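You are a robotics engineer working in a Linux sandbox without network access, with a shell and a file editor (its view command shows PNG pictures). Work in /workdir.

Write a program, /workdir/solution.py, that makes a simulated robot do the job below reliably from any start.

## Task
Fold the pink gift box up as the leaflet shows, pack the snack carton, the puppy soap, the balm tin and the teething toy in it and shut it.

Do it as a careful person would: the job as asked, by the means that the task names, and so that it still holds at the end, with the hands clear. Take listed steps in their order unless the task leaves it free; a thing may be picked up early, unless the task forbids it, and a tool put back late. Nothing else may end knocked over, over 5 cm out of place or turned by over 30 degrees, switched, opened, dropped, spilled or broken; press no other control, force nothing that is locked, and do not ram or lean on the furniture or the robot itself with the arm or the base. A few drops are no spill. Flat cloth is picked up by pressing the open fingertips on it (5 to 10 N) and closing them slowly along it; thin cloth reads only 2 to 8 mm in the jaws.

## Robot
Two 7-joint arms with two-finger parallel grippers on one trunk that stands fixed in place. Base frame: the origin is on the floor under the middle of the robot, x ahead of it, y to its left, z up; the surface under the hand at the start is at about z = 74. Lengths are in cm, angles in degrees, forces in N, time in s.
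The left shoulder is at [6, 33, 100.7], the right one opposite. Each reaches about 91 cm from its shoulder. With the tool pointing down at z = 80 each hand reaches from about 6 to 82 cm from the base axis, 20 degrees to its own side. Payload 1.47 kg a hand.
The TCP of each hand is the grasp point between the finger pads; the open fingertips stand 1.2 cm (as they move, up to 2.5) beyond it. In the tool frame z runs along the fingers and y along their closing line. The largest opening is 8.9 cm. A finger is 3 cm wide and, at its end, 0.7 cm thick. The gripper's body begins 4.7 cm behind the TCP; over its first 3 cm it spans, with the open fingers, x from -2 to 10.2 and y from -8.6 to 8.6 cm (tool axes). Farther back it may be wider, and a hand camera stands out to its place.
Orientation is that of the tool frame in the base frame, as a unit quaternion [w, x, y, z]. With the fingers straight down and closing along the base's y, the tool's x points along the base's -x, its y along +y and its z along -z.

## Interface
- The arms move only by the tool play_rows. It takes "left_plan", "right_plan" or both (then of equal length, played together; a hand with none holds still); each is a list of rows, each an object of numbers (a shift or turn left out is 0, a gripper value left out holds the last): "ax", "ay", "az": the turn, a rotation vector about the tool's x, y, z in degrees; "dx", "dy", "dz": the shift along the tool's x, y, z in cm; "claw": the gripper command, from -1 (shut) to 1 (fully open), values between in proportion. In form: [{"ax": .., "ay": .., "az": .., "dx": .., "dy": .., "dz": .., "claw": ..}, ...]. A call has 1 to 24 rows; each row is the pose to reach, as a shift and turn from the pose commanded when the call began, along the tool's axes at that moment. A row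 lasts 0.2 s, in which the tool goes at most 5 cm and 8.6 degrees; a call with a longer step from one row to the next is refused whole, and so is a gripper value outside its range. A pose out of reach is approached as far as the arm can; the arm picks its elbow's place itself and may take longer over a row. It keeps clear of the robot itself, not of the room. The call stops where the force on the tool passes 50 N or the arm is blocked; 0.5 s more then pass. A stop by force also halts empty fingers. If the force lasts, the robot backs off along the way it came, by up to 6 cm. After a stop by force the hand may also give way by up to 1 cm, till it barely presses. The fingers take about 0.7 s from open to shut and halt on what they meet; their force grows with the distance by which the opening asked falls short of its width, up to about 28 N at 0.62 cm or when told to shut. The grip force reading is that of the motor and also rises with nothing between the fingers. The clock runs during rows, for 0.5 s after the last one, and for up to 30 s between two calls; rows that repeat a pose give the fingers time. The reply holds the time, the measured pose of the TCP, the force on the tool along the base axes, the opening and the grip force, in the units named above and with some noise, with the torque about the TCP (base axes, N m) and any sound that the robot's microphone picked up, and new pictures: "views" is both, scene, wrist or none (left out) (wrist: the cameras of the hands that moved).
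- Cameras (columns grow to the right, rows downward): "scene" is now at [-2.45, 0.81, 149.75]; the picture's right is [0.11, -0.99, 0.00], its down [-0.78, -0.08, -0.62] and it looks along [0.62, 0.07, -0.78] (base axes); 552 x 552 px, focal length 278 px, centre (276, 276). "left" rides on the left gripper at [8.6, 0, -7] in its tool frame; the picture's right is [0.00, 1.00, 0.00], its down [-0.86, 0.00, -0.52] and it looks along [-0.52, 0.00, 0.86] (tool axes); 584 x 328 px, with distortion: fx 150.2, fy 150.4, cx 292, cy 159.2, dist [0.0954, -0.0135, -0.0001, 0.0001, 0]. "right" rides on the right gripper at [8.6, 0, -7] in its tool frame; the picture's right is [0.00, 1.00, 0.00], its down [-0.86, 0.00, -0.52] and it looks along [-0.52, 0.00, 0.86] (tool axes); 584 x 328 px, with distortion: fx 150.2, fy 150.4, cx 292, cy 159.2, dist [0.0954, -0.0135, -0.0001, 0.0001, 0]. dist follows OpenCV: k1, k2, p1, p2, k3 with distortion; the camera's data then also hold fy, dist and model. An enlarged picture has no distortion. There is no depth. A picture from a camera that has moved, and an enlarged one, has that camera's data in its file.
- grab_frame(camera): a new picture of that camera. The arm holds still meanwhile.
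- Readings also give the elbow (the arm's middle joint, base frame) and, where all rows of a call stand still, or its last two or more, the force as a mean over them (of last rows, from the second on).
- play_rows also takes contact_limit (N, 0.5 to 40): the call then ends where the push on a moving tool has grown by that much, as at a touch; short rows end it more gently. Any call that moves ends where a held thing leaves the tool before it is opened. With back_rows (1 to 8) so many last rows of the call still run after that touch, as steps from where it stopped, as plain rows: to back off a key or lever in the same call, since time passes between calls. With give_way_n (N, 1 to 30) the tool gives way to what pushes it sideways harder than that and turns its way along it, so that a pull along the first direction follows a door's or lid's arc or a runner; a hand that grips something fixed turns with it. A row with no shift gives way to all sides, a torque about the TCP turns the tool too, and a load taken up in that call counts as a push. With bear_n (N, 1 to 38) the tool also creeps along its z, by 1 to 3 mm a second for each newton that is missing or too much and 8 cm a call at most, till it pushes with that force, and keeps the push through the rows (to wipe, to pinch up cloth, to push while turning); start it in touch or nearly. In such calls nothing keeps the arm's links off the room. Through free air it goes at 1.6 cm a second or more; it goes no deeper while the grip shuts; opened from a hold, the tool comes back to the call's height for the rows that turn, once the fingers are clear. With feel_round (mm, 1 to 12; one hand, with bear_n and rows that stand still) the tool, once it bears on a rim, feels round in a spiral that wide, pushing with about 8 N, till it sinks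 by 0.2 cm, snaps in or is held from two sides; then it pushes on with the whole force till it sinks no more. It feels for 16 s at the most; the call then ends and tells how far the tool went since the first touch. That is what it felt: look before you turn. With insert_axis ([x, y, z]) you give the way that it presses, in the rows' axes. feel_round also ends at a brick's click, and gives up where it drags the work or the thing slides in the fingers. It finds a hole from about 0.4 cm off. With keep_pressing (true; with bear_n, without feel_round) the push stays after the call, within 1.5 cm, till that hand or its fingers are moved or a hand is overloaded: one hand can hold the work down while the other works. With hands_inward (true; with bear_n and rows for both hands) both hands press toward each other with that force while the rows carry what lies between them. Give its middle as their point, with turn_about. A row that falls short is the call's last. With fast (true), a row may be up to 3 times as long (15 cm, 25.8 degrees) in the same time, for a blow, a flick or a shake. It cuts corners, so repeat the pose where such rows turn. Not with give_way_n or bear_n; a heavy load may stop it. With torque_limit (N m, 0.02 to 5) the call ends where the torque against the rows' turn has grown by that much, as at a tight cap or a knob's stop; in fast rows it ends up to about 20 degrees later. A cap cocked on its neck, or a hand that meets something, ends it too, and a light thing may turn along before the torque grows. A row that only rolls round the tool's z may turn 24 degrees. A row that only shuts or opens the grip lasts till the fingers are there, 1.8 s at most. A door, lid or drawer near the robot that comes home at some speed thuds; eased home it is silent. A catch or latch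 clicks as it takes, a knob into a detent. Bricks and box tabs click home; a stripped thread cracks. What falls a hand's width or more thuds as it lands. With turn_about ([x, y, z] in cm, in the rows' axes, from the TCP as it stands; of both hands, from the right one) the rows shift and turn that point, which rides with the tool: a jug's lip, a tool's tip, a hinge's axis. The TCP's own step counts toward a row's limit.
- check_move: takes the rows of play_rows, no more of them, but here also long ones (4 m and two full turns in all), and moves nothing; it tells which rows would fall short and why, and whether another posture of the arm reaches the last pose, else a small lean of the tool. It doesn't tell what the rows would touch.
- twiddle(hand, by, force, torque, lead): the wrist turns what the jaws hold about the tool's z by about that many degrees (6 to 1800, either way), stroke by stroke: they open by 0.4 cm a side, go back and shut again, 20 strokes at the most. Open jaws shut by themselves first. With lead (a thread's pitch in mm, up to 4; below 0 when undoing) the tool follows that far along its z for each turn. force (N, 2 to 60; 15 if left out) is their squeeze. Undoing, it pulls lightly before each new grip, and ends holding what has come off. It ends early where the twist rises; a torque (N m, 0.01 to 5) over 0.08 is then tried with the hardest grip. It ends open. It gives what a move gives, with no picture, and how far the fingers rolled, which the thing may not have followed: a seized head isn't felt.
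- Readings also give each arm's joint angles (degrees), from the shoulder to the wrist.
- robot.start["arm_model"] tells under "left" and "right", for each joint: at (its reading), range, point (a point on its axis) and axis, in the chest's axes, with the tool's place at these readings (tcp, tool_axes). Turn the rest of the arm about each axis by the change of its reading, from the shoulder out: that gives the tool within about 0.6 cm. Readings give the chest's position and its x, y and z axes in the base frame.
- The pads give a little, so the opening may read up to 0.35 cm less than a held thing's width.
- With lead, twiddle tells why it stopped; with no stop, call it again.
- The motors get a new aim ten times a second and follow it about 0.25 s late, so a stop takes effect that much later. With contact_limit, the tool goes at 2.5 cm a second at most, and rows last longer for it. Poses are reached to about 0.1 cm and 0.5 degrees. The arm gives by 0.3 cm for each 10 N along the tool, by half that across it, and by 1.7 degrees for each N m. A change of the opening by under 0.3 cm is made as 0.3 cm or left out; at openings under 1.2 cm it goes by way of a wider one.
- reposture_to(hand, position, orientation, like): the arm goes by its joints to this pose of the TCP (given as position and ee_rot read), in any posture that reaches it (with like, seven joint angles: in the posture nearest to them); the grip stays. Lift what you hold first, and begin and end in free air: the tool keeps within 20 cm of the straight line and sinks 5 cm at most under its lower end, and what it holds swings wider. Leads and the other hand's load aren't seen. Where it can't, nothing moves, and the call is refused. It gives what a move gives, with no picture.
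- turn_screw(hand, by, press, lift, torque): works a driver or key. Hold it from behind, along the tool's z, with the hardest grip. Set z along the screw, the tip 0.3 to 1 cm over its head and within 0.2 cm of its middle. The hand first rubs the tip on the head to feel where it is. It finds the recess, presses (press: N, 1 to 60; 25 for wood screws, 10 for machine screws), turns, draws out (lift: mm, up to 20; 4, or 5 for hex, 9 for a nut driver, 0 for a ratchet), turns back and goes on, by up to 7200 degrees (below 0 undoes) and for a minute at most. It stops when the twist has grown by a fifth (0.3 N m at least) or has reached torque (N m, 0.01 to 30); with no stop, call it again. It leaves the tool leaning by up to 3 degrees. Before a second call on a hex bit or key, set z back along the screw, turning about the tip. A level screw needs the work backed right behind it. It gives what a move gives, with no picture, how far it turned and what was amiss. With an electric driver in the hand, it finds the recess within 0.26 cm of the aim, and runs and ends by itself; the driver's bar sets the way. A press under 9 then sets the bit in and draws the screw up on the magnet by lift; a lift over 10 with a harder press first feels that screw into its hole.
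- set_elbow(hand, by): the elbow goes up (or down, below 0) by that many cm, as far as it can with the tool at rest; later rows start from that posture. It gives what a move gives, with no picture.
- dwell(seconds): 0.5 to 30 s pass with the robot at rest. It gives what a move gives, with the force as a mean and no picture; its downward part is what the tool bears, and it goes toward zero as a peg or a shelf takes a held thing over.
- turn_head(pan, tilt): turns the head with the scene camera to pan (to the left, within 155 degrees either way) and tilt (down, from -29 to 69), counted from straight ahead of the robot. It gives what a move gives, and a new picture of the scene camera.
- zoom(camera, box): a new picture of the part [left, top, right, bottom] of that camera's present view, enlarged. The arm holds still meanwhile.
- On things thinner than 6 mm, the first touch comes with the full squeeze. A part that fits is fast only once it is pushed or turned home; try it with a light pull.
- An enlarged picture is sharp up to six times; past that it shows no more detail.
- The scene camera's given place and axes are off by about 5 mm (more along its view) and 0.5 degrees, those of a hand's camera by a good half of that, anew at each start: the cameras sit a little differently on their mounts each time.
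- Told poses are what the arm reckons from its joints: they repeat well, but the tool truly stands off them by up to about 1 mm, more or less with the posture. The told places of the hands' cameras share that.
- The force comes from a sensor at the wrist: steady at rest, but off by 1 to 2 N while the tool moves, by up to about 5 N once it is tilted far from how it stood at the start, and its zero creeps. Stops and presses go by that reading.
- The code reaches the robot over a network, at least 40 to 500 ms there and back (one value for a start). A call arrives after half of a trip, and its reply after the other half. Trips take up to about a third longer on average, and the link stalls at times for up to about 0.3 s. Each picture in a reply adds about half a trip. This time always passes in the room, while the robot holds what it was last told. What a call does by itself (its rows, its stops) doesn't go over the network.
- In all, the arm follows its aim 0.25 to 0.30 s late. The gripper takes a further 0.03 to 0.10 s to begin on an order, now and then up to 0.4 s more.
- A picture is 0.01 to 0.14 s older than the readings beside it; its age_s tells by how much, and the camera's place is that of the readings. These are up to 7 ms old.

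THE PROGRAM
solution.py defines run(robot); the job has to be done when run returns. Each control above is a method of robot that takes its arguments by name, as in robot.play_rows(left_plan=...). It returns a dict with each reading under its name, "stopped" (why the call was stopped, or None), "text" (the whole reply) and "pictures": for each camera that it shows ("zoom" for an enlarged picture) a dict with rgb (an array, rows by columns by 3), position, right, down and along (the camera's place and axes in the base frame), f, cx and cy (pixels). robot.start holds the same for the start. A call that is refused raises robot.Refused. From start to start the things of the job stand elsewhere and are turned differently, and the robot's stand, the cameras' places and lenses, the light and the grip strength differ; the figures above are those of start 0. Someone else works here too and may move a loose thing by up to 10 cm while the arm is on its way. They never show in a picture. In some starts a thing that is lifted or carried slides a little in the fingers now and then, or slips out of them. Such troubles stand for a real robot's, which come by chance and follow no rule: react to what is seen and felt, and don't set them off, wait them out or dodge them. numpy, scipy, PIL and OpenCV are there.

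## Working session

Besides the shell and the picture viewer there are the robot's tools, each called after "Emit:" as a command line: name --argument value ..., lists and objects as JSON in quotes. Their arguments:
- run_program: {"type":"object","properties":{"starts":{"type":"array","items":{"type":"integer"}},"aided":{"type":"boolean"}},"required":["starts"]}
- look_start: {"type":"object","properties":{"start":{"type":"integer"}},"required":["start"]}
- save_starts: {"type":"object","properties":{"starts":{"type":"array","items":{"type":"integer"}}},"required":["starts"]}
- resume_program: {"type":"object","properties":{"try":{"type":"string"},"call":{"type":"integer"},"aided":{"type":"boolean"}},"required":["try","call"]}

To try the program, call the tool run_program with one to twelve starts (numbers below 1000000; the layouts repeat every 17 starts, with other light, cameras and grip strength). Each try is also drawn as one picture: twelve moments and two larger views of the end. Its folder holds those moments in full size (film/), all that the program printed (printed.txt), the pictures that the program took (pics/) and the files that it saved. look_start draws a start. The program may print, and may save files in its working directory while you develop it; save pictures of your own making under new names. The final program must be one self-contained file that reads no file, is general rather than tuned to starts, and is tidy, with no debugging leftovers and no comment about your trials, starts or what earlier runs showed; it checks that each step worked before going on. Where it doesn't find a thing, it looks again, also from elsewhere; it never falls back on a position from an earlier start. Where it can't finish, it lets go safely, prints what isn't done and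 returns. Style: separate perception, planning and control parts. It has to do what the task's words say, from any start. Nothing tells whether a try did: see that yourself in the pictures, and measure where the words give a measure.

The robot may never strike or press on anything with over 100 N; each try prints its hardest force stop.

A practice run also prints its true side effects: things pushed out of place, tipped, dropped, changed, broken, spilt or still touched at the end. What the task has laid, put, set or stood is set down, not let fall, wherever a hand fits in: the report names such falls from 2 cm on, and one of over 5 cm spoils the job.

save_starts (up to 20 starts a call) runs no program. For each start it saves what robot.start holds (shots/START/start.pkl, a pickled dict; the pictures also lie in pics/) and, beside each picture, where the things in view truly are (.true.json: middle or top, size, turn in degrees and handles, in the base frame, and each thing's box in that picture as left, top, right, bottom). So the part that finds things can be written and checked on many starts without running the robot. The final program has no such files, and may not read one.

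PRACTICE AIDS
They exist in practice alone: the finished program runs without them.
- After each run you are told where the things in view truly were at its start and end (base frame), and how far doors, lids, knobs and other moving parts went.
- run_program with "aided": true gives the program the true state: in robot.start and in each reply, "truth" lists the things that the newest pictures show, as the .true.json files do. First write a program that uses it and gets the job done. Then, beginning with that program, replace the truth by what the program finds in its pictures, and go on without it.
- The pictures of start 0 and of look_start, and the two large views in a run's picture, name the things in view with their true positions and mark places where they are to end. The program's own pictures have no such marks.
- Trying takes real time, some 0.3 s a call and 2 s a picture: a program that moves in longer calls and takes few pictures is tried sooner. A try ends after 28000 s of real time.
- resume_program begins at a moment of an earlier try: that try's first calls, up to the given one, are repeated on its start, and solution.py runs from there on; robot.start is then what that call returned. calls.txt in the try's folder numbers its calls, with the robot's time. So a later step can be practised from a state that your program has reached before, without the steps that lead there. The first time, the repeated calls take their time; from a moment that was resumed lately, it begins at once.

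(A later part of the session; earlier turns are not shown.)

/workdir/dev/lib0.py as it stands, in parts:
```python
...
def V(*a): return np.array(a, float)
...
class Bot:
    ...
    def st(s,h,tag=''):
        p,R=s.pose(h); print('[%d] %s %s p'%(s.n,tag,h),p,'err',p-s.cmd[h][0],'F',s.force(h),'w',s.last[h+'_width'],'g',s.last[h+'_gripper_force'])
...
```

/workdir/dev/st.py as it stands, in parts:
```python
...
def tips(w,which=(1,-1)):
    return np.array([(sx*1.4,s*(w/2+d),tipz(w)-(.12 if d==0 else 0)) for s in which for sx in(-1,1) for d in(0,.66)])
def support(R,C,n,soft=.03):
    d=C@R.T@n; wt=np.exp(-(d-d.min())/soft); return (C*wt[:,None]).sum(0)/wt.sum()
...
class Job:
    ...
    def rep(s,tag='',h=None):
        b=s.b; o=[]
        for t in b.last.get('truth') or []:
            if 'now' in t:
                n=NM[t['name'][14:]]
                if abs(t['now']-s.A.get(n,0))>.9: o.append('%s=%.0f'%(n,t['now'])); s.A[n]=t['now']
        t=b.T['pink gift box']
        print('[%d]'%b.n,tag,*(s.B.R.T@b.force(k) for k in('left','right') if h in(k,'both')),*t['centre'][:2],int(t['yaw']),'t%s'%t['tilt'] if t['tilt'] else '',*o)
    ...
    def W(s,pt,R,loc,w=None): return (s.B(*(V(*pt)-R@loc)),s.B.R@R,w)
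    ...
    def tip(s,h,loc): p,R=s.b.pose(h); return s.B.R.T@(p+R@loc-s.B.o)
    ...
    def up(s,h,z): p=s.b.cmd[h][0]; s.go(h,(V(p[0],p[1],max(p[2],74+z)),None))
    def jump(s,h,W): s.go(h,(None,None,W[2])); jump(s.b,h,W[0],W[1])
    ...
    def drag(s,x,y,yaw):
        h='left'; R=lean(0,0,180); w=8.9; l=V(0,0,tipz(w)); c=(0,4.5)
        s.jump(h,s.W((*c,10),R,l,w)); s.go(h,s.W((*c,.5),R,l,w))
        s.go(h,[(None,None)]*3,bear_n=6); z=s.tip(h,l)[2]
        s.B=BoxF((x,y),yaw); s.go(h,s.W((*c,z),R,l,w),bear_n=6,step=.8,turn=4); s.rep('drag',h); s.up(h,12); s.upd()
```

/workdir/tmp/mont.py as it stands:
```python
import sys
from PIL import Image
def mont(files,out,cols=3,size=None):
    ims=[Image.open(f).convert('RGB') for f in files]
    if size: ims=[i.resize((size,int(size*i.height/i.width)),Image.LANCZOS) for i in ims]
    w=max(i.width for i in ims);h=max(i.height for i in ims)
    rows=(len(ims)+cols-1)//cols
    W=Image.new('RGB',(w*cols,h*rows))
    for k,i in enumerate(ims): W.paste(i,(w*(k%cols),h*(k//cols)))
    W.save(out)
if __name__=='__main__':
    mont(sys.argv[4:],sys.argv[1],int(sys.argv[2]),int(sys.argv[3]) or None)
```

```bash
cd /workdir && cat dev/lib0.py dev/model.py
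```

```text
import numpy as np, json, pickle
from scipy.spatial.transform import Rotation as Rot, Slerp
np.set_printoptions(precision=2, suppress=True, linewidth=200)
def V(*a): return np.array(a, float)
def unit(v): v=np.asarray(v,float); return v/np.linalg.norm(v)
def rot(axis, deg): return Rot.from_rotvec(unit(axis)*np.radians(deg)).as_matrix()
def q2R(q): return Rot.from_quat([q[1],q[2],q[3],q[0]]).as_matrix()
def R2q(R): q=Rot.from_matrix(R).as_quat(); return [float(q[3]),float(q[0]),float(q[1]),float(q[2])]
def frame(z, x):
    z=unit(z); x=np.asarray(x,float); x=unit(x-z*(x@z)); return np.column_stack([x,np.cross(z,x),z])
X,Y,Z=np.eye(3)
DOWN=frame(-Z,-X)
def claw(w): return float(np.clip(w/8.9*2-1,-1,1))
class Bot:
    def __init__(s, robot):
        s.r=robot; s.last=robot.start if 'left_position' in robot.start else robot.dwell(seconds=.5); s.n=0; s.cmd={}; s.T={}
        for h in('left','right'): s.sync(h)
        s.note(robot.start)
    def note(s,r):
        for t in r.get('truth') or []: s.T[t['name'].replace('pink gift box ','')]=t
    def pose(s,h): return V(*s.last[h+'_position']), q2R(s.last[h+'_ee_rot'])
    def force(s,h): return V(*s.last[h+'_ft_force'])
    def sync(s,h): s.cmd[h]=s.pose(h)
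    def call(s,name,**k):
        r=getattr(s.r,name)(**k); s.n+=1
        if 'left_position' in r: s.last=r
        s.note(r)
        return r
    def extra(s,r):
        skip=('t:','left_','right_','chest','head pan','left joints allow','right joints allow')
        return ' | '.join(l for l in r['text'].split('\n') if l and not l.startswith(skip))
    def move(s, left=None, right=None, step=4.0, turn=7.5, **k):
        """left/right: list of (p,R,width|None) waypoints, equal length"""
        W={h:w for h,w in(('left',left),('right',right)) if w is not None}
        W={h:([w] if isinstance(w,tuple) else list(w)) for h,w in W.items()}
        n=max(len(w) for w in W.values())
        rows={h:[] for h in W}; cur={h:s.cmd[h] for h in W}
        for i in range(n):
            tg={}; m=1
            for h in W:
                w=W[h][min(i,len(W[h])-1)]
                p=cur[h][0] if w[0] is None else V(*w[0]); R=cur[h][1] if len(w)<2 or w[1] is None else w[1]
                tg[h]=(p,R,w[2] if len(w)>2 else None)
                m=max(m,int(np.ceil(np.linalg.norm(p-cur[h][0])/step-1e-6)),int(np.ceil(np.degrees(Rot.from_matrix(cur[h][1].T@R).magnitude())/turn-1e-6)))
            for h in W:
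                p,R,w=tg[h]; rv=Rot.from_matrix(cur[h][1].T@R).as_rotvec()
                for j in range(1,m+1): rows[h].append((cur[h][0]+(p-cur[h][0])*j/m, cur[h][1]@Rot.from_rotvec(rv*j/m).as_matrix(), w))
                cur[h]=(p,R)
        N=len(next(iter(rows.values()))); views=k.pop('views',None)
        for a in range(0,N,24):
            args=dict(k)
            for h in W:
                p0,R0=s.cmd[h]; plan=[]
                for p,R,w in rows[h][a:a+24]:
                    d=R0.T@(p-p0); rv=np.degrees(Rot.from_matrix(R0.T@R).as_rotvec())
                    row=dict(zip(('dx','dy','dz','ax','ay','az'),[round(float(v),4) for v in (*d,*rv)]))
                    if w is not None: row['claw']=claw(w)
                    plan.append(row)
                args[h+'_plan']=plan
            if views and a+24>=N: args['views']=views
            r=s.call('play_rows',**args)
            e=s.extra(r)
            if e: print('  [%d] %s'%(s.n,e))
            for h in W:
                p,R,w=rows[h][a:a+24][-1]; s.cmd[h]=(p,R)
                err=np.linalg.norm(s.pose(h)[0]-p)
                if r['stopped'] or 'bear_n' in k or 'give_way_n' in k or err>1.2:
                    if err>1.2 and not r['stopped'] and 'bear_n' not in k: print('  [%d] %s short by %.1f'%(s.n,h,err))
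                    s.sync(h)
                elif err>.17 and np.linalg.norm(s.force(h))<1.0: s.cmd[h]=(s.pose(h)[0],R)
            if r['stopped']: break
        return r
    def go(s,h,w,**k): return s.move(**{h:w},**k)
    def repost(s,h,p,R,like=None):
        k={} if like is None else dict(like=[float(v) for v in like])
        r=s.call('reposture_to',hand=h,position=[float(v) for v in p],orientation=R2q(R),**k); s.sync(h); return r
    def st(s,h,tag=''):
        p,R=s.pose(h); print('[%d] %s %s p'%(s.n,tag,h),p,'err',p-s.cmd[h][0],'F',s.force(h),'w',s.last[h+'_width'],'g',s.last[h+'_gripper_force'])
    def cam(s,name):
        if name=='scene': return s.scene
        p,R=s.pose(name)
        return dict(position=p+R@V(8.6,0,-7),right=R@V(0,1,0),down=R@V(-.855,0,-.519),along=R@V(-.519,0,.855),f=150.2,cx=292,cy=159.2)
    def zoom(s,name,pt,half):
        if name=='scene' and not hasattr(s,'scene'):
            s.scene=s.r.start.get('pictures',{}).get('scene') or s.call('grab_frame',camera='scene')['pictures']['scene']
        c=s.cam(name); d=V(*pt)-c['position']; z=d@c['along']
        u=c['cx']+c['f']*(d@c['right'])/z; v=c['cy']+c['f']*(d@c['down'])/z; hh=c['f']*half/z
        Wd,H=(552,552) if name=='scene' else (584,328)
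        box=[int(max(0,u-hh)),int(max(0,v-hh)),int(min(Wd,u+hh)),int(min(H,v+hh))]
        r=s.call('zoom',camera=name,box=box); s.lastpic=r
        return r['pictures']['zoom']
    def angles(s,r=None):
        r=r or s.lastpic
        o=[]
        for t in r.get('truth') or []:
            n=t['name'].replace('pink gift box ','')
            if 'now' in t: o.append('%s=%.0f'%(''.join(w[0] for w in n.split()),t['now']))
            if t['name']=='pink gift box': o.append('box %s y%.0f t%s'%(t['centre'],t['yaw'],t['tilt']))
        return ' '.join(o)
def tipz(w): return np.sqrt(5.5**2-(w/2-.9)**2)-3.0
class Kin:
    def __init__(s,m,chest):
        s.at=V(*m['at']); s.lim=np.array(m['range']); s.pt=np.array(m['point'])+chest; s.ax=np.array([unit(a) for a in m['axis']])
        s.tcp=V(*m['tcp'])+chest; s.R=Rot.from_matrix(np.array(m['tool_axes']).T).as_matrix()
    def fk(s,q):
        R=np.eye(3); t=np.zeros(3); P=[]; A=[]
        Rs=Rot.from_rotvec(s.ax*np.radians(q-s.at)[:,None]).as_matrix()
        for i in range(7):
            P.append(R@s.pt[i]+t); A.append(R@s.ax[i])
            t=t+R@(s.pt[i]-Rs[i]@s.pt[i]); R=R@Rs[i]
        return R@s.tcp+t,R@s.R,np.array(P),np.array(A)
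    def ik(s,p,R,q0,n=80,margin=4):
        q=np.array(q0,float)
        for _ in range(n):
            pp,RR,P,A=s.fk(q)
            e=np.r_[p-pp,30*Rot.from_matrix(R@RR.T).as_rotvec()]
            if np.linalg.norm(e)<.02: return q,0
            J=np.vstack([np.cross(A,pp-P).T,30*A.T])
            d=np.degrees(J.T@np.linalg.solve(J@J.T+4*np.eye(6),e)); d*=min(1,20/np.abs(d).max())
            q=np.clip(q+d,s.lim[:,0]+margin,s.lim[:,1]-margin)
        return q,np.linalg.norm(e)
    def best(s,p,R,h):
        az=np.degrees(np.arctan2(*(p-s.pt[0])[1::-1])); j1=90+(az if h=='right' else -az); out=[]
        for j3 in (0,-40,40):
            for j7 in (-120,0,120):
                for j5 in (0,-70,70):
                    q,e=s.ik(p,R,[j1-j3*0,0,j3,100,j5,70,j7],40)
                    if e==0: out.append((abs(q[2])*.5+abs(q[4])*.3+max(0,abs(q[6])-100)+max(0,abs(q[0])-140),q))
            if out: break
        return min(out,key=lambda o:o[0])[1] if out else None
def setup(robot):
    b=Bot(robot)
    m=robot.start.get('arm_model') or MODEL
    b.kin={h:Kin(m[h],V(0,0,100.7)) for h in m}
    return b
def jump(b,h,p,R):
    q=b.kin[h].best(V(*p),R,h); print('  jump',h,q)
    q0=V(*b.last[h+'_joint angles']); p0=b.cmd[h][0]; n=int(np.abs(q-q0).max()/30)+1
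    W=[(p0+(V(*p)-p0)*t,b.kin[h].fk(q0+(q-q0)*t)[1]) for t in np.linspace(0,1,n+1)[1:-1]]+[(p,R)]
    b.go(h,W); print('   got',b.last[h+'_joint angles'])
class BoxF:
    def __init__(s,c,yaw):
        s.o=V(c[0],c[1],74.0); s.R=rot(Z,yaw); s.u,s.v=s.R[:,0],s.R[:,1]
    def __call__(s,u,v,h=0): return s.o+s.R@V(u,v,h)
    def d(s,u,v,h=0): return s.R@V(u,v,h)
    def F(s,z,x): return s.R@frame(z,x)
def boxof(b):
    t=b.T['pink gift box']; return BoxF(t['centre'],t['yaw'])
def at(pt,R,local): return V(*pt)-R@V(*local)
def low(R,w):
    """local coords of the lowest fingertip corner"""
    C=np.array([(sx*1.5,sy*(w/2+.65),tipz(w)) for sx in(-1,1) for sy in(-1,1)]); zz=C@R[2]
    return C[zz<zz.min()+1e-3].mean(0)
def sd(a): return np.sin(np.radians(a))
def cd(a): return np.cos(np.radians(a))
MODEL={'left': {'at': [71.24, -28.91, -49.84, 121.08, -22.15, 79.29, -150.57], 'range': [[-175.0, 175.0], [-116.0, 118.0], [-175.0, 175.0], [-3.0, 181.0], [-175.0, 175.0], [-95.0, 178.0], [-175.0, 175.0]], 'point': [[6.0, 33.0, 0.0], [6.0, 33.0, 0.0], [1.44, 46.41, 25.65], [6.2, 44.9, 27.28], [38.09, 30.22, 28.01], [38.09, 30.22, 28.01], [44.72, 26.48, 18.32]], 'axis': [[0.0, 0.0, -1.0], [0.9469, 0.3215, 0.0], [0.1555, -0.4578, -0.8754], [0.3955, 0.8408, -0.3695], [-0.8555, 0.4837, 0.1848], [0.4923, 0.8704, 0.001], [-0.0015, -0.0004, 1.0]], 'slides': [False, False, False, False, False, False, False], 'tcp': [44.74, 26.48, 3.34], 'tool_axes': [[-1.0, 0.0011, -0.0015], [0.0011, 1.0, 0.0004], [0.0015, 0.0004, -1.0]]}, 'right': {'at': [86.89, -19.35, -51.72, 112.28, -15.38, 80.28, -140.54], 'range': [[-175.0, 175.0], [-116.0, 118.0], [-175.0, 175.0], [-3.0, 181.0], [-175.0, 175.0], [-95.0, 178.0], [-175.0, 175.0]], 'point': [[6.0, -33.0, 0.0], [6.0, -33.0, 0.0], [5.47, -42.69, 27.64], [9.75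, -39.85, 28.72], [38.1, -19.19, 30.35], [38.1, -19.19, 30.35], [43.99, -14.37, 20.66]], 'axis': [[0.0, 0.0, 1.0], [-0.9985, 0.0543, 0.0], [-0.018, -0.3309, 0.9435], [-0.5785, 0.7731, 0.2601], [0.7615, 0.6261, -0.1677], [-0.6353, 0.7723, -0.0013], [0.0018, -0.0003, -1.0]], 'slides': [False, False, False, False, False, False, False], 'tcp': [44.02, -14.37, 5.68], 'tool_axes': [[-1.0, 0.0003, -0.0018], [0.0003, 1.0, -0.0003], [0.0018, -0.0003, -1.0]]}}
import builtins, cv2
_LOG=open('log.txt','w')
def print(*a,**k):
    s=' '.join(str(x) for x in a).replace('the force on the tool changed by as much as was asked; the commanded pose now lies on the row\'s line, as far along as the tool got','TOUCH')
    builtins.print(s,file=_LOG,flush=True)
def snap(b,tag,pt,half=20,cam='scene'):
    pic=b.zoom(cam,pt,half); print('[%d]'%b.n,tag,b.angles())
    im=pic['rgb'][...,::-1].copy(); cv2.putText(im,'%d %s'%(b.n,tag),(5,20),0,.7,(0,255,255),2); cv2.imwrite('s%03d.png'%b.n,im)
def hold(b,h,n=20,ax=None):
    k={}
    if ax is not None: k['insert_axis']=[float(v) for v in b.cmd[h][1].T@ax]
    b.go(h,[(None,None)]*6,bear_n=n,keep_pressing=True,**k); b.st(h,'hold')
def _mirror(P): return [(-u,v) for u,v in P][::-1]
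def _sym(P): return list(P)+_mirror(P)
def _panels():
    D={}
    D['base']=(None,None,None,_sym([(8.83,-5.9),(8.83,5.9)]))
    D['front']=('base',(0,-5.9),(-1,0),_sym([(.01,-10.55),(.75,-10.85),(1.1,-11.65),(8.5,-11.65),(8.5,-5.9)]))
    D['back']=('base',(0,5.9),(1,0),_sym([(8.5,5.9),(8.5,11.73)]))
    D['lid']=('back',(0,11.73),(1,0),_sym([(7.75,11.73),(7.75,23.16)]))
    D['flap']=('lid',(0,23.16),(1,0),_sym([(7.25,23.16),(7.25,26.0),(6.95,27.15),(6.1,28.0),(4.95,28.3)]))
    ear=[(8.48,6.05),(13.7,6.1),(14,6.45),(14,9.85),(11.5,11.25),(8.48,11.45)]
    for s,n in((1,'R'),(-1,'L')):
        m=lambda P:[(s*u,v) for u,v in P][::s]
        ax=(0,-s)
        D['fear'+n]=('front',(s*8.48,0),ax,m([(u,-v) for u,v in ear][::-1]))
        D['bear'+n]=('back',(s*8.48,0),ax,m(ear))
        D['outer'+n]=('base',(s*8.83,0),ax,m([(8.83,-6),(14.65,-6),(14.65,6),(8.83,6)]))
        D['top'+n]=('outer'+n,(s*14.65,0),ax,m([(14.65,-5.65),(15.31,-5.62),(15.31,5.62),(14.65,5.65)]))
        D['inner'+n]=('top'+n,(s*15.31,0),ax,m([(15.31,-5.62),(20.9,-5.3),(20.9,5.3),(15.31,5.62)]))
        D['wing'+n]=('lid',(s*7.75,0),ax,m([(7.75,12),(8.9,12.15),(9.9,12.8),(11.2,14.4),(12.6,16.8),(12.6,20.75),(7.75,22.35)]))
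    return D
PANELS=_panels()
def panel_frames(A):
    F={}
    for n,(par,pt,ax,_) in PANELS.items():
        if par is None: F[n]=(np.eye(3),V(0,0,.13)); continue
        R,t=F[par]; Q=rot(V(*ax,0),A.get(n,0)); c=V(*pt,0)
        F[n]=(R@Q,t+R@(c-Q@c))
    return F
def _cub(x0,x1,y0,y1,z0,z1,d=.5):
    g=np.stack(np.meshgrid(*[np.linspace(a,b,max(2,int(abs(b-a)/d)+1)) for a,b in((x0,x1),(y0,y1),(z0,z1))],indexing='ij'),-1)
    m=np.ones(g.shape[:3],bool); m[1:-1,1:-1,1:-1]=False
    return g[m]
def _bar(a,b,r,xw):
    return np.vstack([_cub(-xw,xw,-r,r,-r,r,1.0)+V(0,*(V(*a)+(V(*b)-V(*a))*t)) for t in np.linspace(0,1,8)])
def hand_parts(w):
    t=tipz(w); h=w/2; P={}
    for s in(1,-1):
        S=V(1,s,1)
        P['pad%+d'%s]=_cub(-1.5,1.5,h,h+.66,t-4,t,.3)*S
        P['plate%+d'%s]=_cub(-.75,.75,h+.6,h+1.25,t-4.5,t-.9,.3)*S
        k=(h+4.4-.09*w,t-6.9-.13*w)
        P['link%+d'%s]=np.vstack([_bar((h+1.05,t-4.6),k,.55,.7),_bar(k,(3.5,-9.5),.55,.7),_bar((h+1.05,t-4.6),(2,-7.5),.5,1.35)])*S
    P['body']=np.vstack([_cub(-x,x,-5,5,z,z-.01,.7) for z in np.arange(-4.7,-26,-.8) for x in [min(3.8,2.1+(-4.7-z)*.17)]])
    P['box']=_cub(-5.6,-3.2,-1.6,1.6,-12.2,-8.1)
    P['cam']=np.vstack([_cub(-1.3,1.3,-1.25,1.25,-1.3,1.3)@rot(Y,-31).T+V(9.1,0,-8.3)]+[_cub(-.5,.5,-.5,.5,-.5,.5)+V(8.5-5*t,0,-9.2-3.3*t) for t in np.linspace(0,1,7)])
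    return P
def poly_dist(L,poly):
    poly=np.array(poly,float); a=poly; e=np.roll(poly,-1,0)-a; d=L[:,None,:2]-a
    t=np.clip((d*e).sum(-1)/(e*e).sum(-1),0,1); dd=np.linalg.norm(d-t[...,None]*e,axis=-1).min(1)
    cr=((a[:,1]>L[:,1:2])!=((a+e)[:,1]>L[:,1:2]))&(d[...,0]<e[:,0]*d[...,1]/np.where(e[:,1]==0,1e-9,e[:,1]))
    dd[cr.sum(1)%2==1]=0
    return np.hypot(dd,L[:,2])-.13
def clear(p,R,w,A,skip=(),n=3):
    F=panel_frames(A); o=[]
    for k,P in hand_parts(w).items():
        Q=p+P@R.T
        if not k.startswith(('pad','plate')): o.append((Q[:,2].min(),k,'table'))
        for nm,(Rp,t) in F.items():
            if k.startswith(('pad','plate')) and nm in skip: continue
            o.append((poly_dist((Q-t)@Rp,PANELS[nm][3]).min(),k,nm))
    return [(round(float(d),2),a,b) for d,a,b in sorted(o)[:n]]
def hand_gap(a,b):
    from scipy.spatial import cKDTree
    Q=[p+np.vstack(list(hand_parts(w).values()))@R.T for p,R,w in(a,b)]
    return cKDTree(Q[0]).query(Q[1])[0].min()
def lean(tilt,toward,cam):
    """box-frame rotation: hand leans by tilt toward azimuth `toward` (deg from +u), camera at azimuth cam"""
    return rot(V(-sd(toward),cd(toward),0),tilt)@frame(-Z,V(cd(cam),sd(cam),0))
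```

```bash
cd /workdir && cat dev/st.py dev/e04.py; cat tmp/show.sh; cat dev/mk.sh
```

```text
NM={'front wall':'front','back wall':'back','lid':'lid','tuck flap':'flap'}
for s_,n_ in(('right','R'),('left','L')):
    for a_,b_ in(('front ear','fear'),('back ear','bear'),('outer wall','outer'),('wall top','top'),('inner wall','inner'),('lid wing','wing')): NM[s_+' '+a_]=b_+n_
def tips(w,which=(1,-1)):
    return np.array([(sx*1.4,s*(w/2+d),tipz(w)-(.12 if d==0 else 0)) for s in which for sx in(-1,1) for d in(0,.66)])
def support(R,C,n,soft=.03):
    d=C@R.T@n; wt=np.exp(-(d-d.min())/soft); return (C*wt[:,None]).sum(0)/wt.sum()
HAND={1:'right',-1:'left'}
class Job:
    def __init__(s,robot):
        s.b=setup(robot); s.A={}; s.w={h:s.b.last[h+'_width'] for h in('left','right')}
        if 'pink gift box' not in s.b.T: s.b.call('grab_frame',camera='scene')
        s.upd()
    def upd(s): s.B=boxof(s.b)
    def rep(s,tag='',h=None):
        b=s.b; o=[]
        for t in b.last.get('truth') or []:
            if 'now' in t:
                n=NM[t['name'][14:]]
                if abs(t['now']-s.A.get(n,0))>.9: o.append('%s=%.0f'%(n,t['now'])); s.A[n]=t['now']
        t=b.T['pink gift box']
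        print('[%d]'%b.n,tag,*(s.B.R.T@b.force(k) for k in('left','right') if h in(k,'both')),*t['centre'][:2],int(t['yaw']),'t%s'%t['tilt'] if t['tilt'] else '',*o)
    def look(s,tag,pt=(0,2,6),half=20,cam='scene'):
        b=s.b; pic=b.zoom(cam,s.B(*pt),half); b.last['truth']=b.lastpic.get('truth')
        im=pic['rgb'][...,::-1].copy(); cv2.putText(im,'%d %s'%(b.n,tag),(5,25),0,.9,(0,255,255),2); cv2.imwrite('s%03d.png'%b.n,im); s.rep('look '+str(tag))
    def W(s,pt,R,loc,w=None): return (s.B(*(V(*pt)-R@loc)),s.B.R@R,w)
    def go(s,h,W,**k): return s.b.go(h,W,**k)
    def tip(s,h,loc): p,R=s.b.pose(h); return s.B.R.T@(p+R@loc-s.B.o)
    def axis(s,h,d): return [float(v) for v in s.b.cmd[h][1].T@s.B.d(*d)]
    def up(s,h,z): p=s.b.cmd[h][0]; s.go(h,(V(p[0],p[1],max(p[2],74+z)),None))
    def jump(s,h,W): s.go(h,(None,None,W[2])); jump(s.b,h,W[0],W[1])
    def park(s,sg,z=22):
        h=HAND[sg]; s.up(h,z); s.jump(h,s.W((sg*30,-4,z),lean(15,90-90*sg,90-60*sg),V(0,0,0),0))
    def hold(s,sg,u,v,w=0,tilt=30,F=30):
        h=HAND[sg]; R=lean(tilt,90-90*sg,90-90*sg); l=low(R,w)
        s.jump(h,s.W((sg*u,v,16),R,l,w)); s.go(h,s.W((sg*u,v,.5),R,l,w))
        p=s.b.cmd[h][0]; s.go(h,[(None,None)]*3,bear_n=F,insert_axis=s.axis(h,(0,0,-1)),keep_pressing=True,give_way_n=1); s.rep('hold',h); s.upd()
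    def dwell(s,t): s.b.call('dwell',seconds=t)
    def edge_lift(s,h,E,out,L,R,w,loc,F,top):
        """E: point on the free edge; out: unit vector away from the hinge; L: distance to hinge"""
        E=V(*E); out=V(*out); P=lambda d,z: s.W(E+out*d+Z*z,R,loc,w)
        s.go(h,[P(.8,5),P(.8,.45)])
        s.go(h,P(.8,-.5),contact_limit=2,step=.08); z0=s.tip(h,loc)[2]
        s.go(h,P(.05,z0-.03),step=.12)
        ax=s.axis(h,-out); s.go(h,[(None,None)]*4,bear_n=F,insert_axis=ax); s.rep('edge z0 %.2f %s'%(z0,s.tip(h,loc)),h)
        p0=s.b.cmd[h][0]; zs=np.r_[np.arange(.1,.8,.1),np.linspace(.9,top,17)]
        s.go(h,[(p0+s.B.d(*(Z*z-out*(L-np.sqrt(L*L-max(0,z-.3)**2)))),None) for z in zs],bear_n=F,insert_axis=ax); s.rep('lifted %s'%s.tip(h,loc),h)
    def back(s):
        h='left'; R=lean(0,0,180); loc=support(R,tips(0),V(0,1,.2)); u=3.5
        s.jump(h,s.W((u,29,12),R,loc,0))
        s.edge_lift(h,(u,28.3,0),(0,1,0),22.3,R,0,loc,4.5,12); s.look('lift',(0,10,5))
        s.go(h,s.W((u,31,13),R,loc),step=1); s.rep('released'); s.upd()
    def back2(s):
        h='left'; u=2
        def Q(a,r,t):
            R=lean(t,90,180); n=V(0,sd(a),-cd(a)); loc=support(R,tips(0),V(0,1,.3))
            return s.W(V(u,5.9,.13)+r*V(0,cd(a),sd(a))+.13*n,R,loc)
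        s.go(h,[Q(10,26,15),Q(2,25,20),Q(2,22,20)],step=2); s.rep('under',h)
        s.go(h,[Q(a,21.5,20) for a in np.arange(5,41,5)]); s.rep('40',h)
        s.go(h,[Q(a,21,15) for a in np.arange(45,91,5)]); s.rep('90',h)
        s.go(h,[Q(a,21,15) for a in np.arange(95,126,5)]); s.rep('125',h); s.look('125')
        s.go(h,[Q(a,r,15) for a,r in zip(np.linspace(125,130,12),np.linspace(21,5,12))]); s.rep('slid',h)
        s.go(h,[Q(a,5,15) for a in (133,136,139)]); s.rep('139',h); s.look('139'); s.dwell(25); s.rep('held',h)
        s.go(h,[Q(a,r,15) for a,r in zip(np.linspace(130,120,10),np.linspace(5,21,10))]+[Q(a,21,15) for a in np.arange(115,55,-5)]); s.rep('rel',h); s.look('rel'); s.upd()
        s.go(h,[s.W((-8,16,30),lean(0,0,180),V(0,0,0)),s.W((-5,-12,28),lean(0,0,180),V(0,0,0))])
    def front(s):
        h='left'; u=5.5
        def Q(a,r,t):
            R=lean(t,-90,180); n=V(0,-sd(a),-cd(a)); loc=support(lean(0,0,180),tips(0),V(0,-1,.3))
            return s.W(V(u,-5.9,.13)+r*V(0,-cd(a),sd(a))+.13*n,R,loc,0)
        s.go(h,[Q(40,14,20),Q(-8,8.5,45),Q(-12,5.2,45)],step=2); s.rep('under',h)
        s.go(h,[Q(a,4.8,45) for a in np.arange(-8,31,4)]); s.rep('30',h); s.look('30')
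        s.go(h,[Q(a,4.8,np.interp(a,[30,100],[45,10])) for a in np.arange(35,141,5)]); s.rep('140',h); s.look('140'); s.dwell(25); s.rep('held',h)
        s.go(h,[Q(a,4.8,np.interp(a,[30,100],[45,10])) for a in np.arange(135,49,-7)]+[Q(50,12,10)]); s.rep('rel',h); s.upd()
    def ear(s,sg,fb,top=160,t=20):
        """fb=-1 front, +1 back"""
        h=HAND[sg]; n=('fear' if fb<0 else 'bear')+('R' if sg>0 else 'L'); wall='front' if fb<0 else 'back'
        def Q(a,r=4.6,z=1.0,off=0):
            d=V(sg*cd(a),-fb*sd(a),0); nn=V(sg*sd(a),fb*cd(a),0)
            lv=V(sg*np.interp(a,[0,60,110,160],[30,30,20,10]),fb*np.interp(a,[0,40,90,160],[25,15,-5,-20]))
            R=lean(np.hypot(*lv),np.degrees(np.arctan2(lv[1],lv[0])),90-90*sg); loc=support(R,tips(0),nn+Z*.15,.1)
            lo=(tips(0)@R[2]).min(); zc=z+(R@loc)[2]-lo
            c=V(sg*8.48,fb*5.9,0)+d*r+nn*(.13+off)
            ctr=R@V(0,0,tipz(0)); p=c-ctr; p+=nn*((ctr-R@loc)@nn); p[2]=z-lo
            return (s.B(*p),s.B.R@R,0)
        s.go(h,[Q(-20,6.5,12,1),Q(-20,5,.6,.5)]); s.rep('pre '+n,h)
        s.go(h,[Q(a,4.0,.6) for a in np.arange(-10,91,7)]); s.rep('90',h)
        s.go(h,[Q(a,3.9,.6) for a in np.linspace(95,top,12)]); s.rep('top',h); s.look(n); s.dwell(t); s.rep('held',h)
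        s.go(h,[Q(a,4.0,.6) for a in np.linspace(top,60,12)]+[Q(50,5,12,2)]); s.rep('rel',h); s.upd()
    def drag(s,x,y,yaw):
        h='left'; R=lean(0,0,180); w=8.9; l=V(0,0,tipz(w)); c=(0,4.5)
        s.jump(h,s.W((*c,10),R,l,w)); s.go(h,s.W((*c,.5),R,l,w))
        s.go(h,[(None,None)]*3,bear_n=6); z=s.tip(h,l)[2]
        s.B=BoxF((x,y),yaw); s.go(h,s.W((*c,z),R,l,w),bear_n=6,step=.8,turn=4); s.rep('drag',h); s.up(h,12); s.upd()
def run(robot):
    j=Job(robot)
    j.drag(48.5,20,-90); j.look('drag')
    j.park(-1)
    j.hold(1,12.5,-2,3.5,33)
    j.back(); j.back2(); j.front(); j.look('walls')
    j.go('left',j.W((-14,-10,14),lean(0,0,180),V(0,0,0)))
    j.ear(-1,-1); j.go('left',j.W((-20,0,14),lean(20,180,180),V(0,0,0))); j.ear(-1,1); j.look('ears')
#!/bin/bash
# show.sh [cols] [size] [glob]: log + montage of last run
cd /workdir; R=$(ls -dt runs/*/ | head -1); echo $R; rm -f tmp/a.png; [ -z "$NOLOG" ] && cut -c1-${CUT:-220} $R/log.txt
python3 tmp/mont.py tmp/a.png ${1:-4} ${2:-350} $(eval ls $R/${3:-s*.png})
#!/bin/bash
cd /workdir; cat "$@" > solution.py; python3 -m py_compile solution.py
```

```bash
cd /workdir && ls runs runs/014_start5 runs/014_start5/* | head -80; cat runs/014_start5/log.txt; ls pics start0/pics shots/0 shots/0/pics
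```

```text
runs/014_start5/calls.txt
runs/014_start5/film.png
runs/014_start5/log.txt
runs/014_start5/printed.txt
runs/014_start5/s008.png
runs/014_start5/solution.py

runs:
002_start0
003_start5
004_start5
005_start5
006_start5
007_start5
008_start5
009_start5
010_start5
011_start5
012_start5
013_start5
014_start5

runs/014_start5:
calls.txt
film
film.png
log.txt
pics
printed.txt
s008.png
solution.py

runs/014_start5/film:
00_0s.png
01_6s.png
02_6s.png
03_12s.png
04_12s.png
05_18s.png
06_18s.png
07_28s.png
08_28s.png
09_34s.png
10_34s.png
11_36s.png

runs/014_start5/pics:
000_left.json
000_left.png
000_right.json
000_right.png
000_scene.json
000_scene.png
010_zoom.json
010_zoom.png
  jump left [ 37.62  25.55 -29.78 106.69  15.82  51.83  92.37]
   got [47.0, 28.9, -41.0, 106.0, 23.2, 53.9, 87.5]
[6] drag [-0.5  2.1  5.4] 50.6 20.4 -88 
[8] look drag 50.5 20.3 -88 
  jump left [ 24.49  -2.97 -53.79 119.78  11.69  69.31  28.03]
   got [52.7, -5.5, -80.5, 118.3, 8.0, 69.9, 31.1]
  jump right [ 82.28  23.02 -52.48 110.18  61.78  53.46  84.53]
   got [83.8, 23.6, -54.3, 110.2, 62.4, 53.9, 84.4]
[16] hold [ 3.61 -5.63 24.5 ] 50.6 20.5 -88 
  jump left None
pics:

shots/0:
pics
start.pkl

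shots/0/pics:
000_left.json
000_left.png
000_left.true.json
000_right.json
000_right.png
000_right.true.json
000_scene.json
000_scene.png
000_scene.true.json

start0/pics:
000_left.json
000_left.png
000_right.json
000_right.png
000_scene.json
000_scene.png
```

View /workdir/start0/pics/000_scene.png

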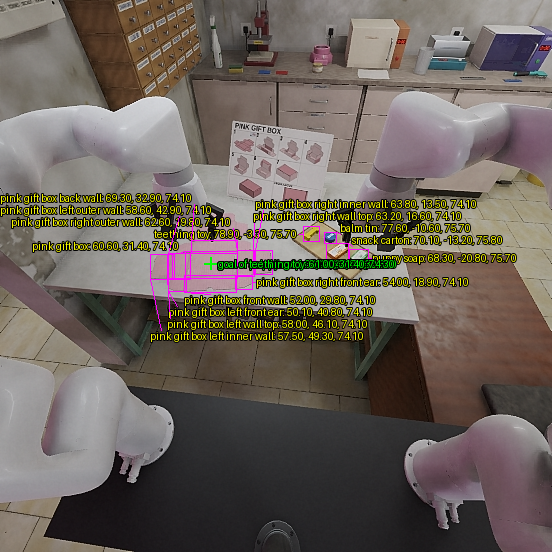

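```bash
cd /workdir && cat runs/014_start5/calls.txt | cut -c1-250; cat runs/014_start5/printed.txt | tail -5 | cut -c1-300; python3 tmp/mont.py tmp/a.png 5 400 $(for i in 0 1 2 3 4 6 7 10 11 13 14 16 9 15 5; do echo shots/$i/pics/000_scene.png; done)
```

```text
1 0.8 s play_rows
2 6.2 s play_rows
3 10.7 s play_rows
4 11.9 s play_rows
5 13.1 s play_rows
6 15.6 s play_rows
7 16.8 s play_rows
8 16.8 s zoom
9 18.0 s play_rows
10 19.4 s play_rows
11 21.8 s play_rows
12 22.9 s play_rows
13 28.4 s play_rows
14 32.1 s play_rows
15 33.6 s play_rows
16 34.8 s play_rows
17 36.0 s play_rows
                                               ~~~~^^^^^^^^^^^^^^^^^
  File "solution.py", line 138, in jump
    q0=V(*b.last[h+'_joint angles']); p0=b.cmd[h][0]; n=int(np.abs(q-q0).max()/30)+1
                                                                   ~^~~
TypeError: unsupported operand type(s) for -: 'NoneType' and 'float'
```

View /workdir/tmp/a.png

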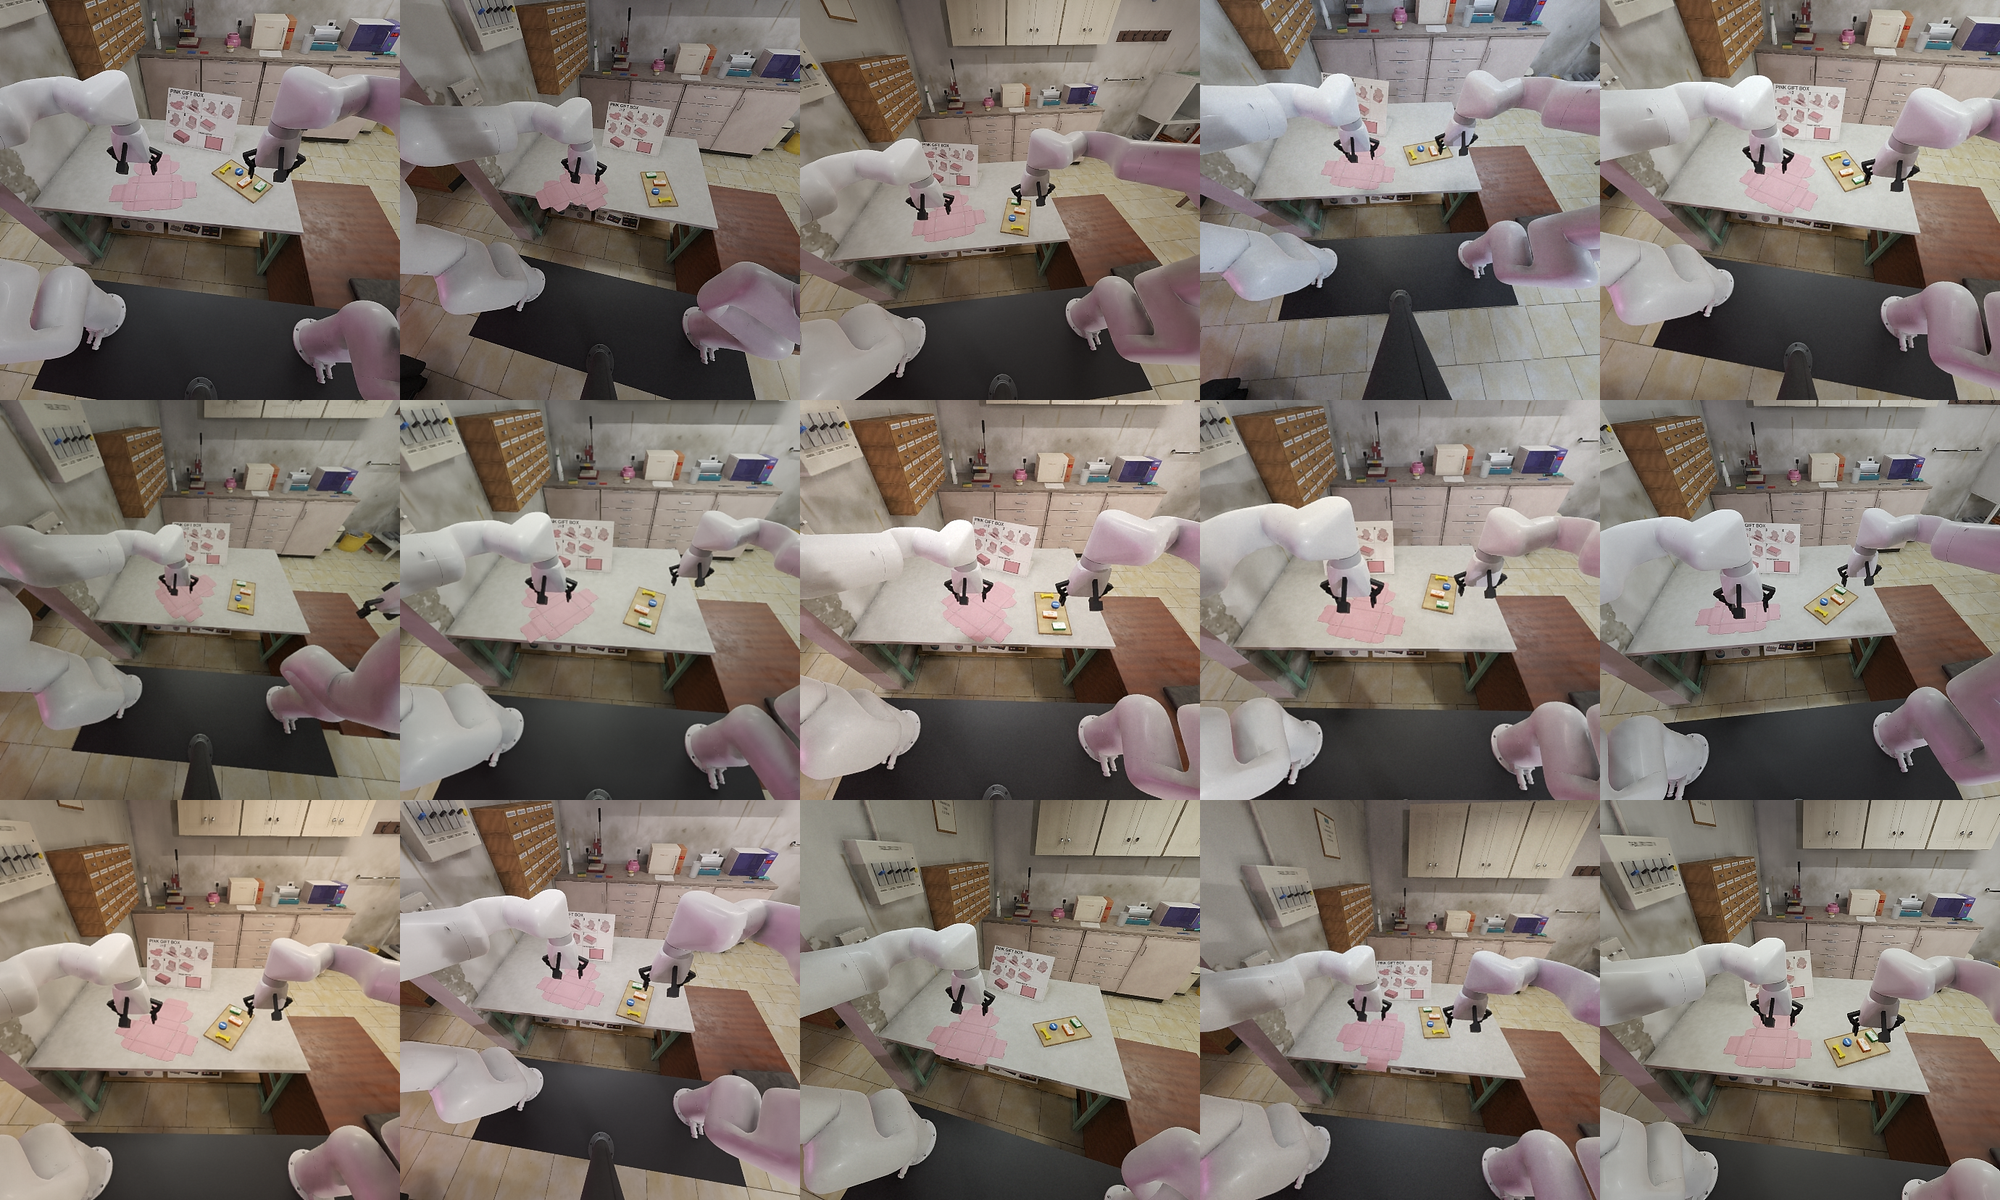

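```bash
cd /workdir && python3 - <<'E'
s=open('dev/st.py').read()
s=s.replace("loc=support(R,tips(0),V(0,1,.2)); u=3.5","loc=support(R,tips(0),V(0,1,.2)); u=-1")
s=s.replace("s.rep('drag',h); s.up(h,12)","s.rep('drag %s'%s.tip(h,l),h); s.up(h,4)")
s=s.replace("s.jump(h,s.W((*c,10),R,l,w))","s.jump(h,s.W((*c,5),R,l,w))")
s=s.replace("def drag(s,x,y,yaw):","def drag(s,x,y,yaw,F=6,step=.8):").replace("bear_n=6); z=","bear_n=F); z=").replace("bear_n=6,step=.8","bear_n=F,step=step")
open('dev/st.py','w').write(s)
s=open('dev/e04.py').read()
s=s.replace("j.drag(48.5,20,-90);","j.drag(46.3,21,-90,10,.5); j.drag(46.3,21,-90,10,.3);")
open('dev/e04.py','w').write(s)
E
dev/mk.sh dev/lib0.py dev/model.py dev/st.py dev/e04.py
```

```text
(no output)
```

Emit:
run_program --starts '[5]' --aided true

```text
start 5: the program crashed; ended at 43 s after 23 calls; force stops 0; side effects: gift box right side is still touched; picture: runs/015_start5/film.png
truly, at the start (base frame, cm): pink gift box middle [55.5, 22.3, 74.1], turned -88.0 degrees; snack carton middle [59.9, -24.0, 75.8], turned -159.0 degrees; pink gift box inside top [55.9, 22.3, 74.3], turned -88.0 degrees; puppy soap middle [65.9, -29.1, 75.7], turned -152.0 degrees; balm tin middle [60.9, -16.2, 75.7], turned -156.0 degrees; teething toy middle [54.9, -11.8, 75.7], turned -151.0 degrees; pink gift box right front ear middle [47.3, 10.8, 74.1], turned to -0.0 degrees (shut 90.0, open 0.0); pink gift box front wall middle [46.7, 21.9, 74.1], turned to 0.0 degrees (shut 90.0, open 0.0); pink gift box right outer wall middle [56.0, 10.6, 74.1], turned to -0.0 degrees (shut 90.0, open 0.0); pink gift box right wall top middle [56.1, 7.3, 74.1], turned to 0.0 degrees (shut 90.0, open 0.0); pink gift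 box right inner wall middle [56.3, 4.2, 74.1], turned to 0.0 degrees (shut 90.0, open 0.0); gift goods board middle [60.1, -20.7, 74.6], turned -156.0 degrees; pink gift box left front ear middle [46.4, 33.0, 74.1], turned to -0.0 degrees (shut 90.0, open 0.0); pink gift box right back ear middle [64.6, 11.6, 74.1], turned to 0.0 degrees (shut 90.0, open 0.0); pink gift box back wall middle [64.3, 22.7, 74.1], turned to -0.0 degrees (shut 90.0, open 0.0); pink gift box left outer wall middle [55.0, 34.0, 74.1], turned to -0.0 degrees (shut 90.0, open 0.0)
truly, at the end (base frame, cm): pink gift box middle [47.0, 21.0, 74.2], turned -90.0 degrees; snack carton middle [59.9, -24.0, 75.8], turned -159.0 degrees; pink gift box inside top [47.4, 21.0, 74.3], turned -90.0 degrees; puppy soap middle [65.9, -29.1, 75.7], turned -152.0 degrees; balm tin middle [60.9, -16.2, 75.7], turned -156.0 degrees; teething toy middle [54.9, -11.8, 75.7], turned -151.0 degrees; pink gift box right outer wall middle [47.0, 9.2, 74.1], turned to -0.0 degrees (shut 90.0, open 0.0); pink gift box right wall top middle [47.0, 6.0, 74.1], turned to 0.3 degrees (shut 90.0, open 0.0); pink gift box right inner wall middle [47.0, 2.8, 74.2], turned to -0.0 degrees (shut 90.0, open 0.0); pink gift box right front ear middle [38.3, 9.9, 74.2], turned to 0.0 degrees (shut 90.0, open 0.0); pink gift box right back ear middle [55.7, 9.8, 74.2], turned to 0.0 degrees (shut 90.0, open 0.0); pink gift box front wall middle [38.2, 21.0, 74.2], turned to 0.0 degrees (shut 90.0, open 0.0); pink gift box back wall middle [55.8, 20.9, 74.2], turned to -0.0 degrees (shut 90.0, open 0.0); pink gift box right lid wing middle [64.6, 11.1, 74.2], turned to 0.0 degrees (shut 90.0, open 0.0); pink gift box lid middle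 [64.5, 20.9, 74.2], turned to 0.0 degrees (shut 90.0, open 0.0); pink gift box left outer wall middle [47.0, 32.7, 74.2], turned to 0.0 degrees (shut 90.0, open 0.0)
truly, parts that move: pink gift box right front ear turns from 90 (shut) to 0 (open) degrees: -0 at the start, -0 to -0 on the way, 0 at the end; pink gift box front wall turns from 90 (shut) to 0 (open) degrees: 0 at the start, 0 to 0 on the way, 0 at the end; pink gift box right outer wall turns from 90 (shut) to 0 (open) degrees: -0 at the start, -0 to -0 on the way, -0 at the end; pink gift box right wall top turns from 90 (shut) to 0 (open) degrees: 0 at the start, 0 to 0.3 on the way, 0.3 at the end; pink gift box right inner wall turns from 90 (shut) to 0 (open) degrees: 0 at the start, 0 to 0 on the way, -0 at the end; pink gift box left front ear turns from 90 (shut) to 0 (open) degrees: -0 at the start, -0 to -0 on the way, 0 at the end; pink gift box right back ear turns from 90 (shut) to 0 (open) degrees: 0 at the start, 0 to 0 on the way, 0 at the end; pink gift box back wall turns from 90 (shut) to 0 (open) degrees: -0 at the start, -0 to -0 on the way, -0 at the end
Traceback (most recent call last):
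  File "solution.py", line 336, in run
    j.back(); j.back2(); j.front(); j.look('walls')
    ~~~~~~^^
  File "solution.py", line 286, in back
    s.jump(h,s.W((u,29,12),R,loc,0))
    ~~~~~~^^^^^^^^^^^^^^^^^^^^^^^^^^
  File "solution.py", line 267, in jump
    def jump(s,h,W): s.go(h,(None,None,W[2])); jump(s.b,h,W[0],W[1])
                                               ~~~~^^^^^^^^^^^^^^^^^
  File "solution.py", line 138, in jump
    q0=V(*b.last[h+'_joint angles']); p0=b.cmd[h][0]; n=int(np.abs(q-q0).max()/30)+1
                                                                   ~^~~
TypeError: unsupported operand type(s) for -: 'NoneType' and 'float'
```

```bash
cd /workdir && CUT=150 tmp/show.sh 5 380
```

```text
runs/015_start5/
  jump left [ 39.26  31.55 -31.22 108.12  22.02  46.35  88.34]
   got [47.8, 35.3, -41.4, 107.3, 30.6, 49.1, 82.7]
[6] drag [-0.04  5.06  0.18] [-1.3  3.8  9.6] 48.3 21.2 -89 
  [7] stopped in row 1 (left hand): the held thing left the tool; the commanded pose is now the measured one
  jump left [ 35.11  17.83 -21.2  125.59  10.33  38.17  97.68]
   got [58.5, 23.6, -45.2, 124.6, 25.2, 41.1, 87.2]
[12] drag [-0.03  4.91  0.17] [-0.8  3.7  9. ] 47.1 20.9 -90 
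[14] look drag 46.9 20.9 -90 
  jump left [ 22.34  -8.03 -52.76 123.02   7.06  69.52  27.35]
   got [56.8, -31.8, -77.8, 121.1, -17.9, 73.2, 48.8]
  jump right [ 99.97  21.3  -65.68 117.5   64.74  50.14  86.52]
   got [88.2, 15.2, -51.0, 118.1, 57.3, 44.3, 90.2]
[22] hold [ 4.6 -6.  26.9] 47.0 21.0 -90 
  jump left None
```

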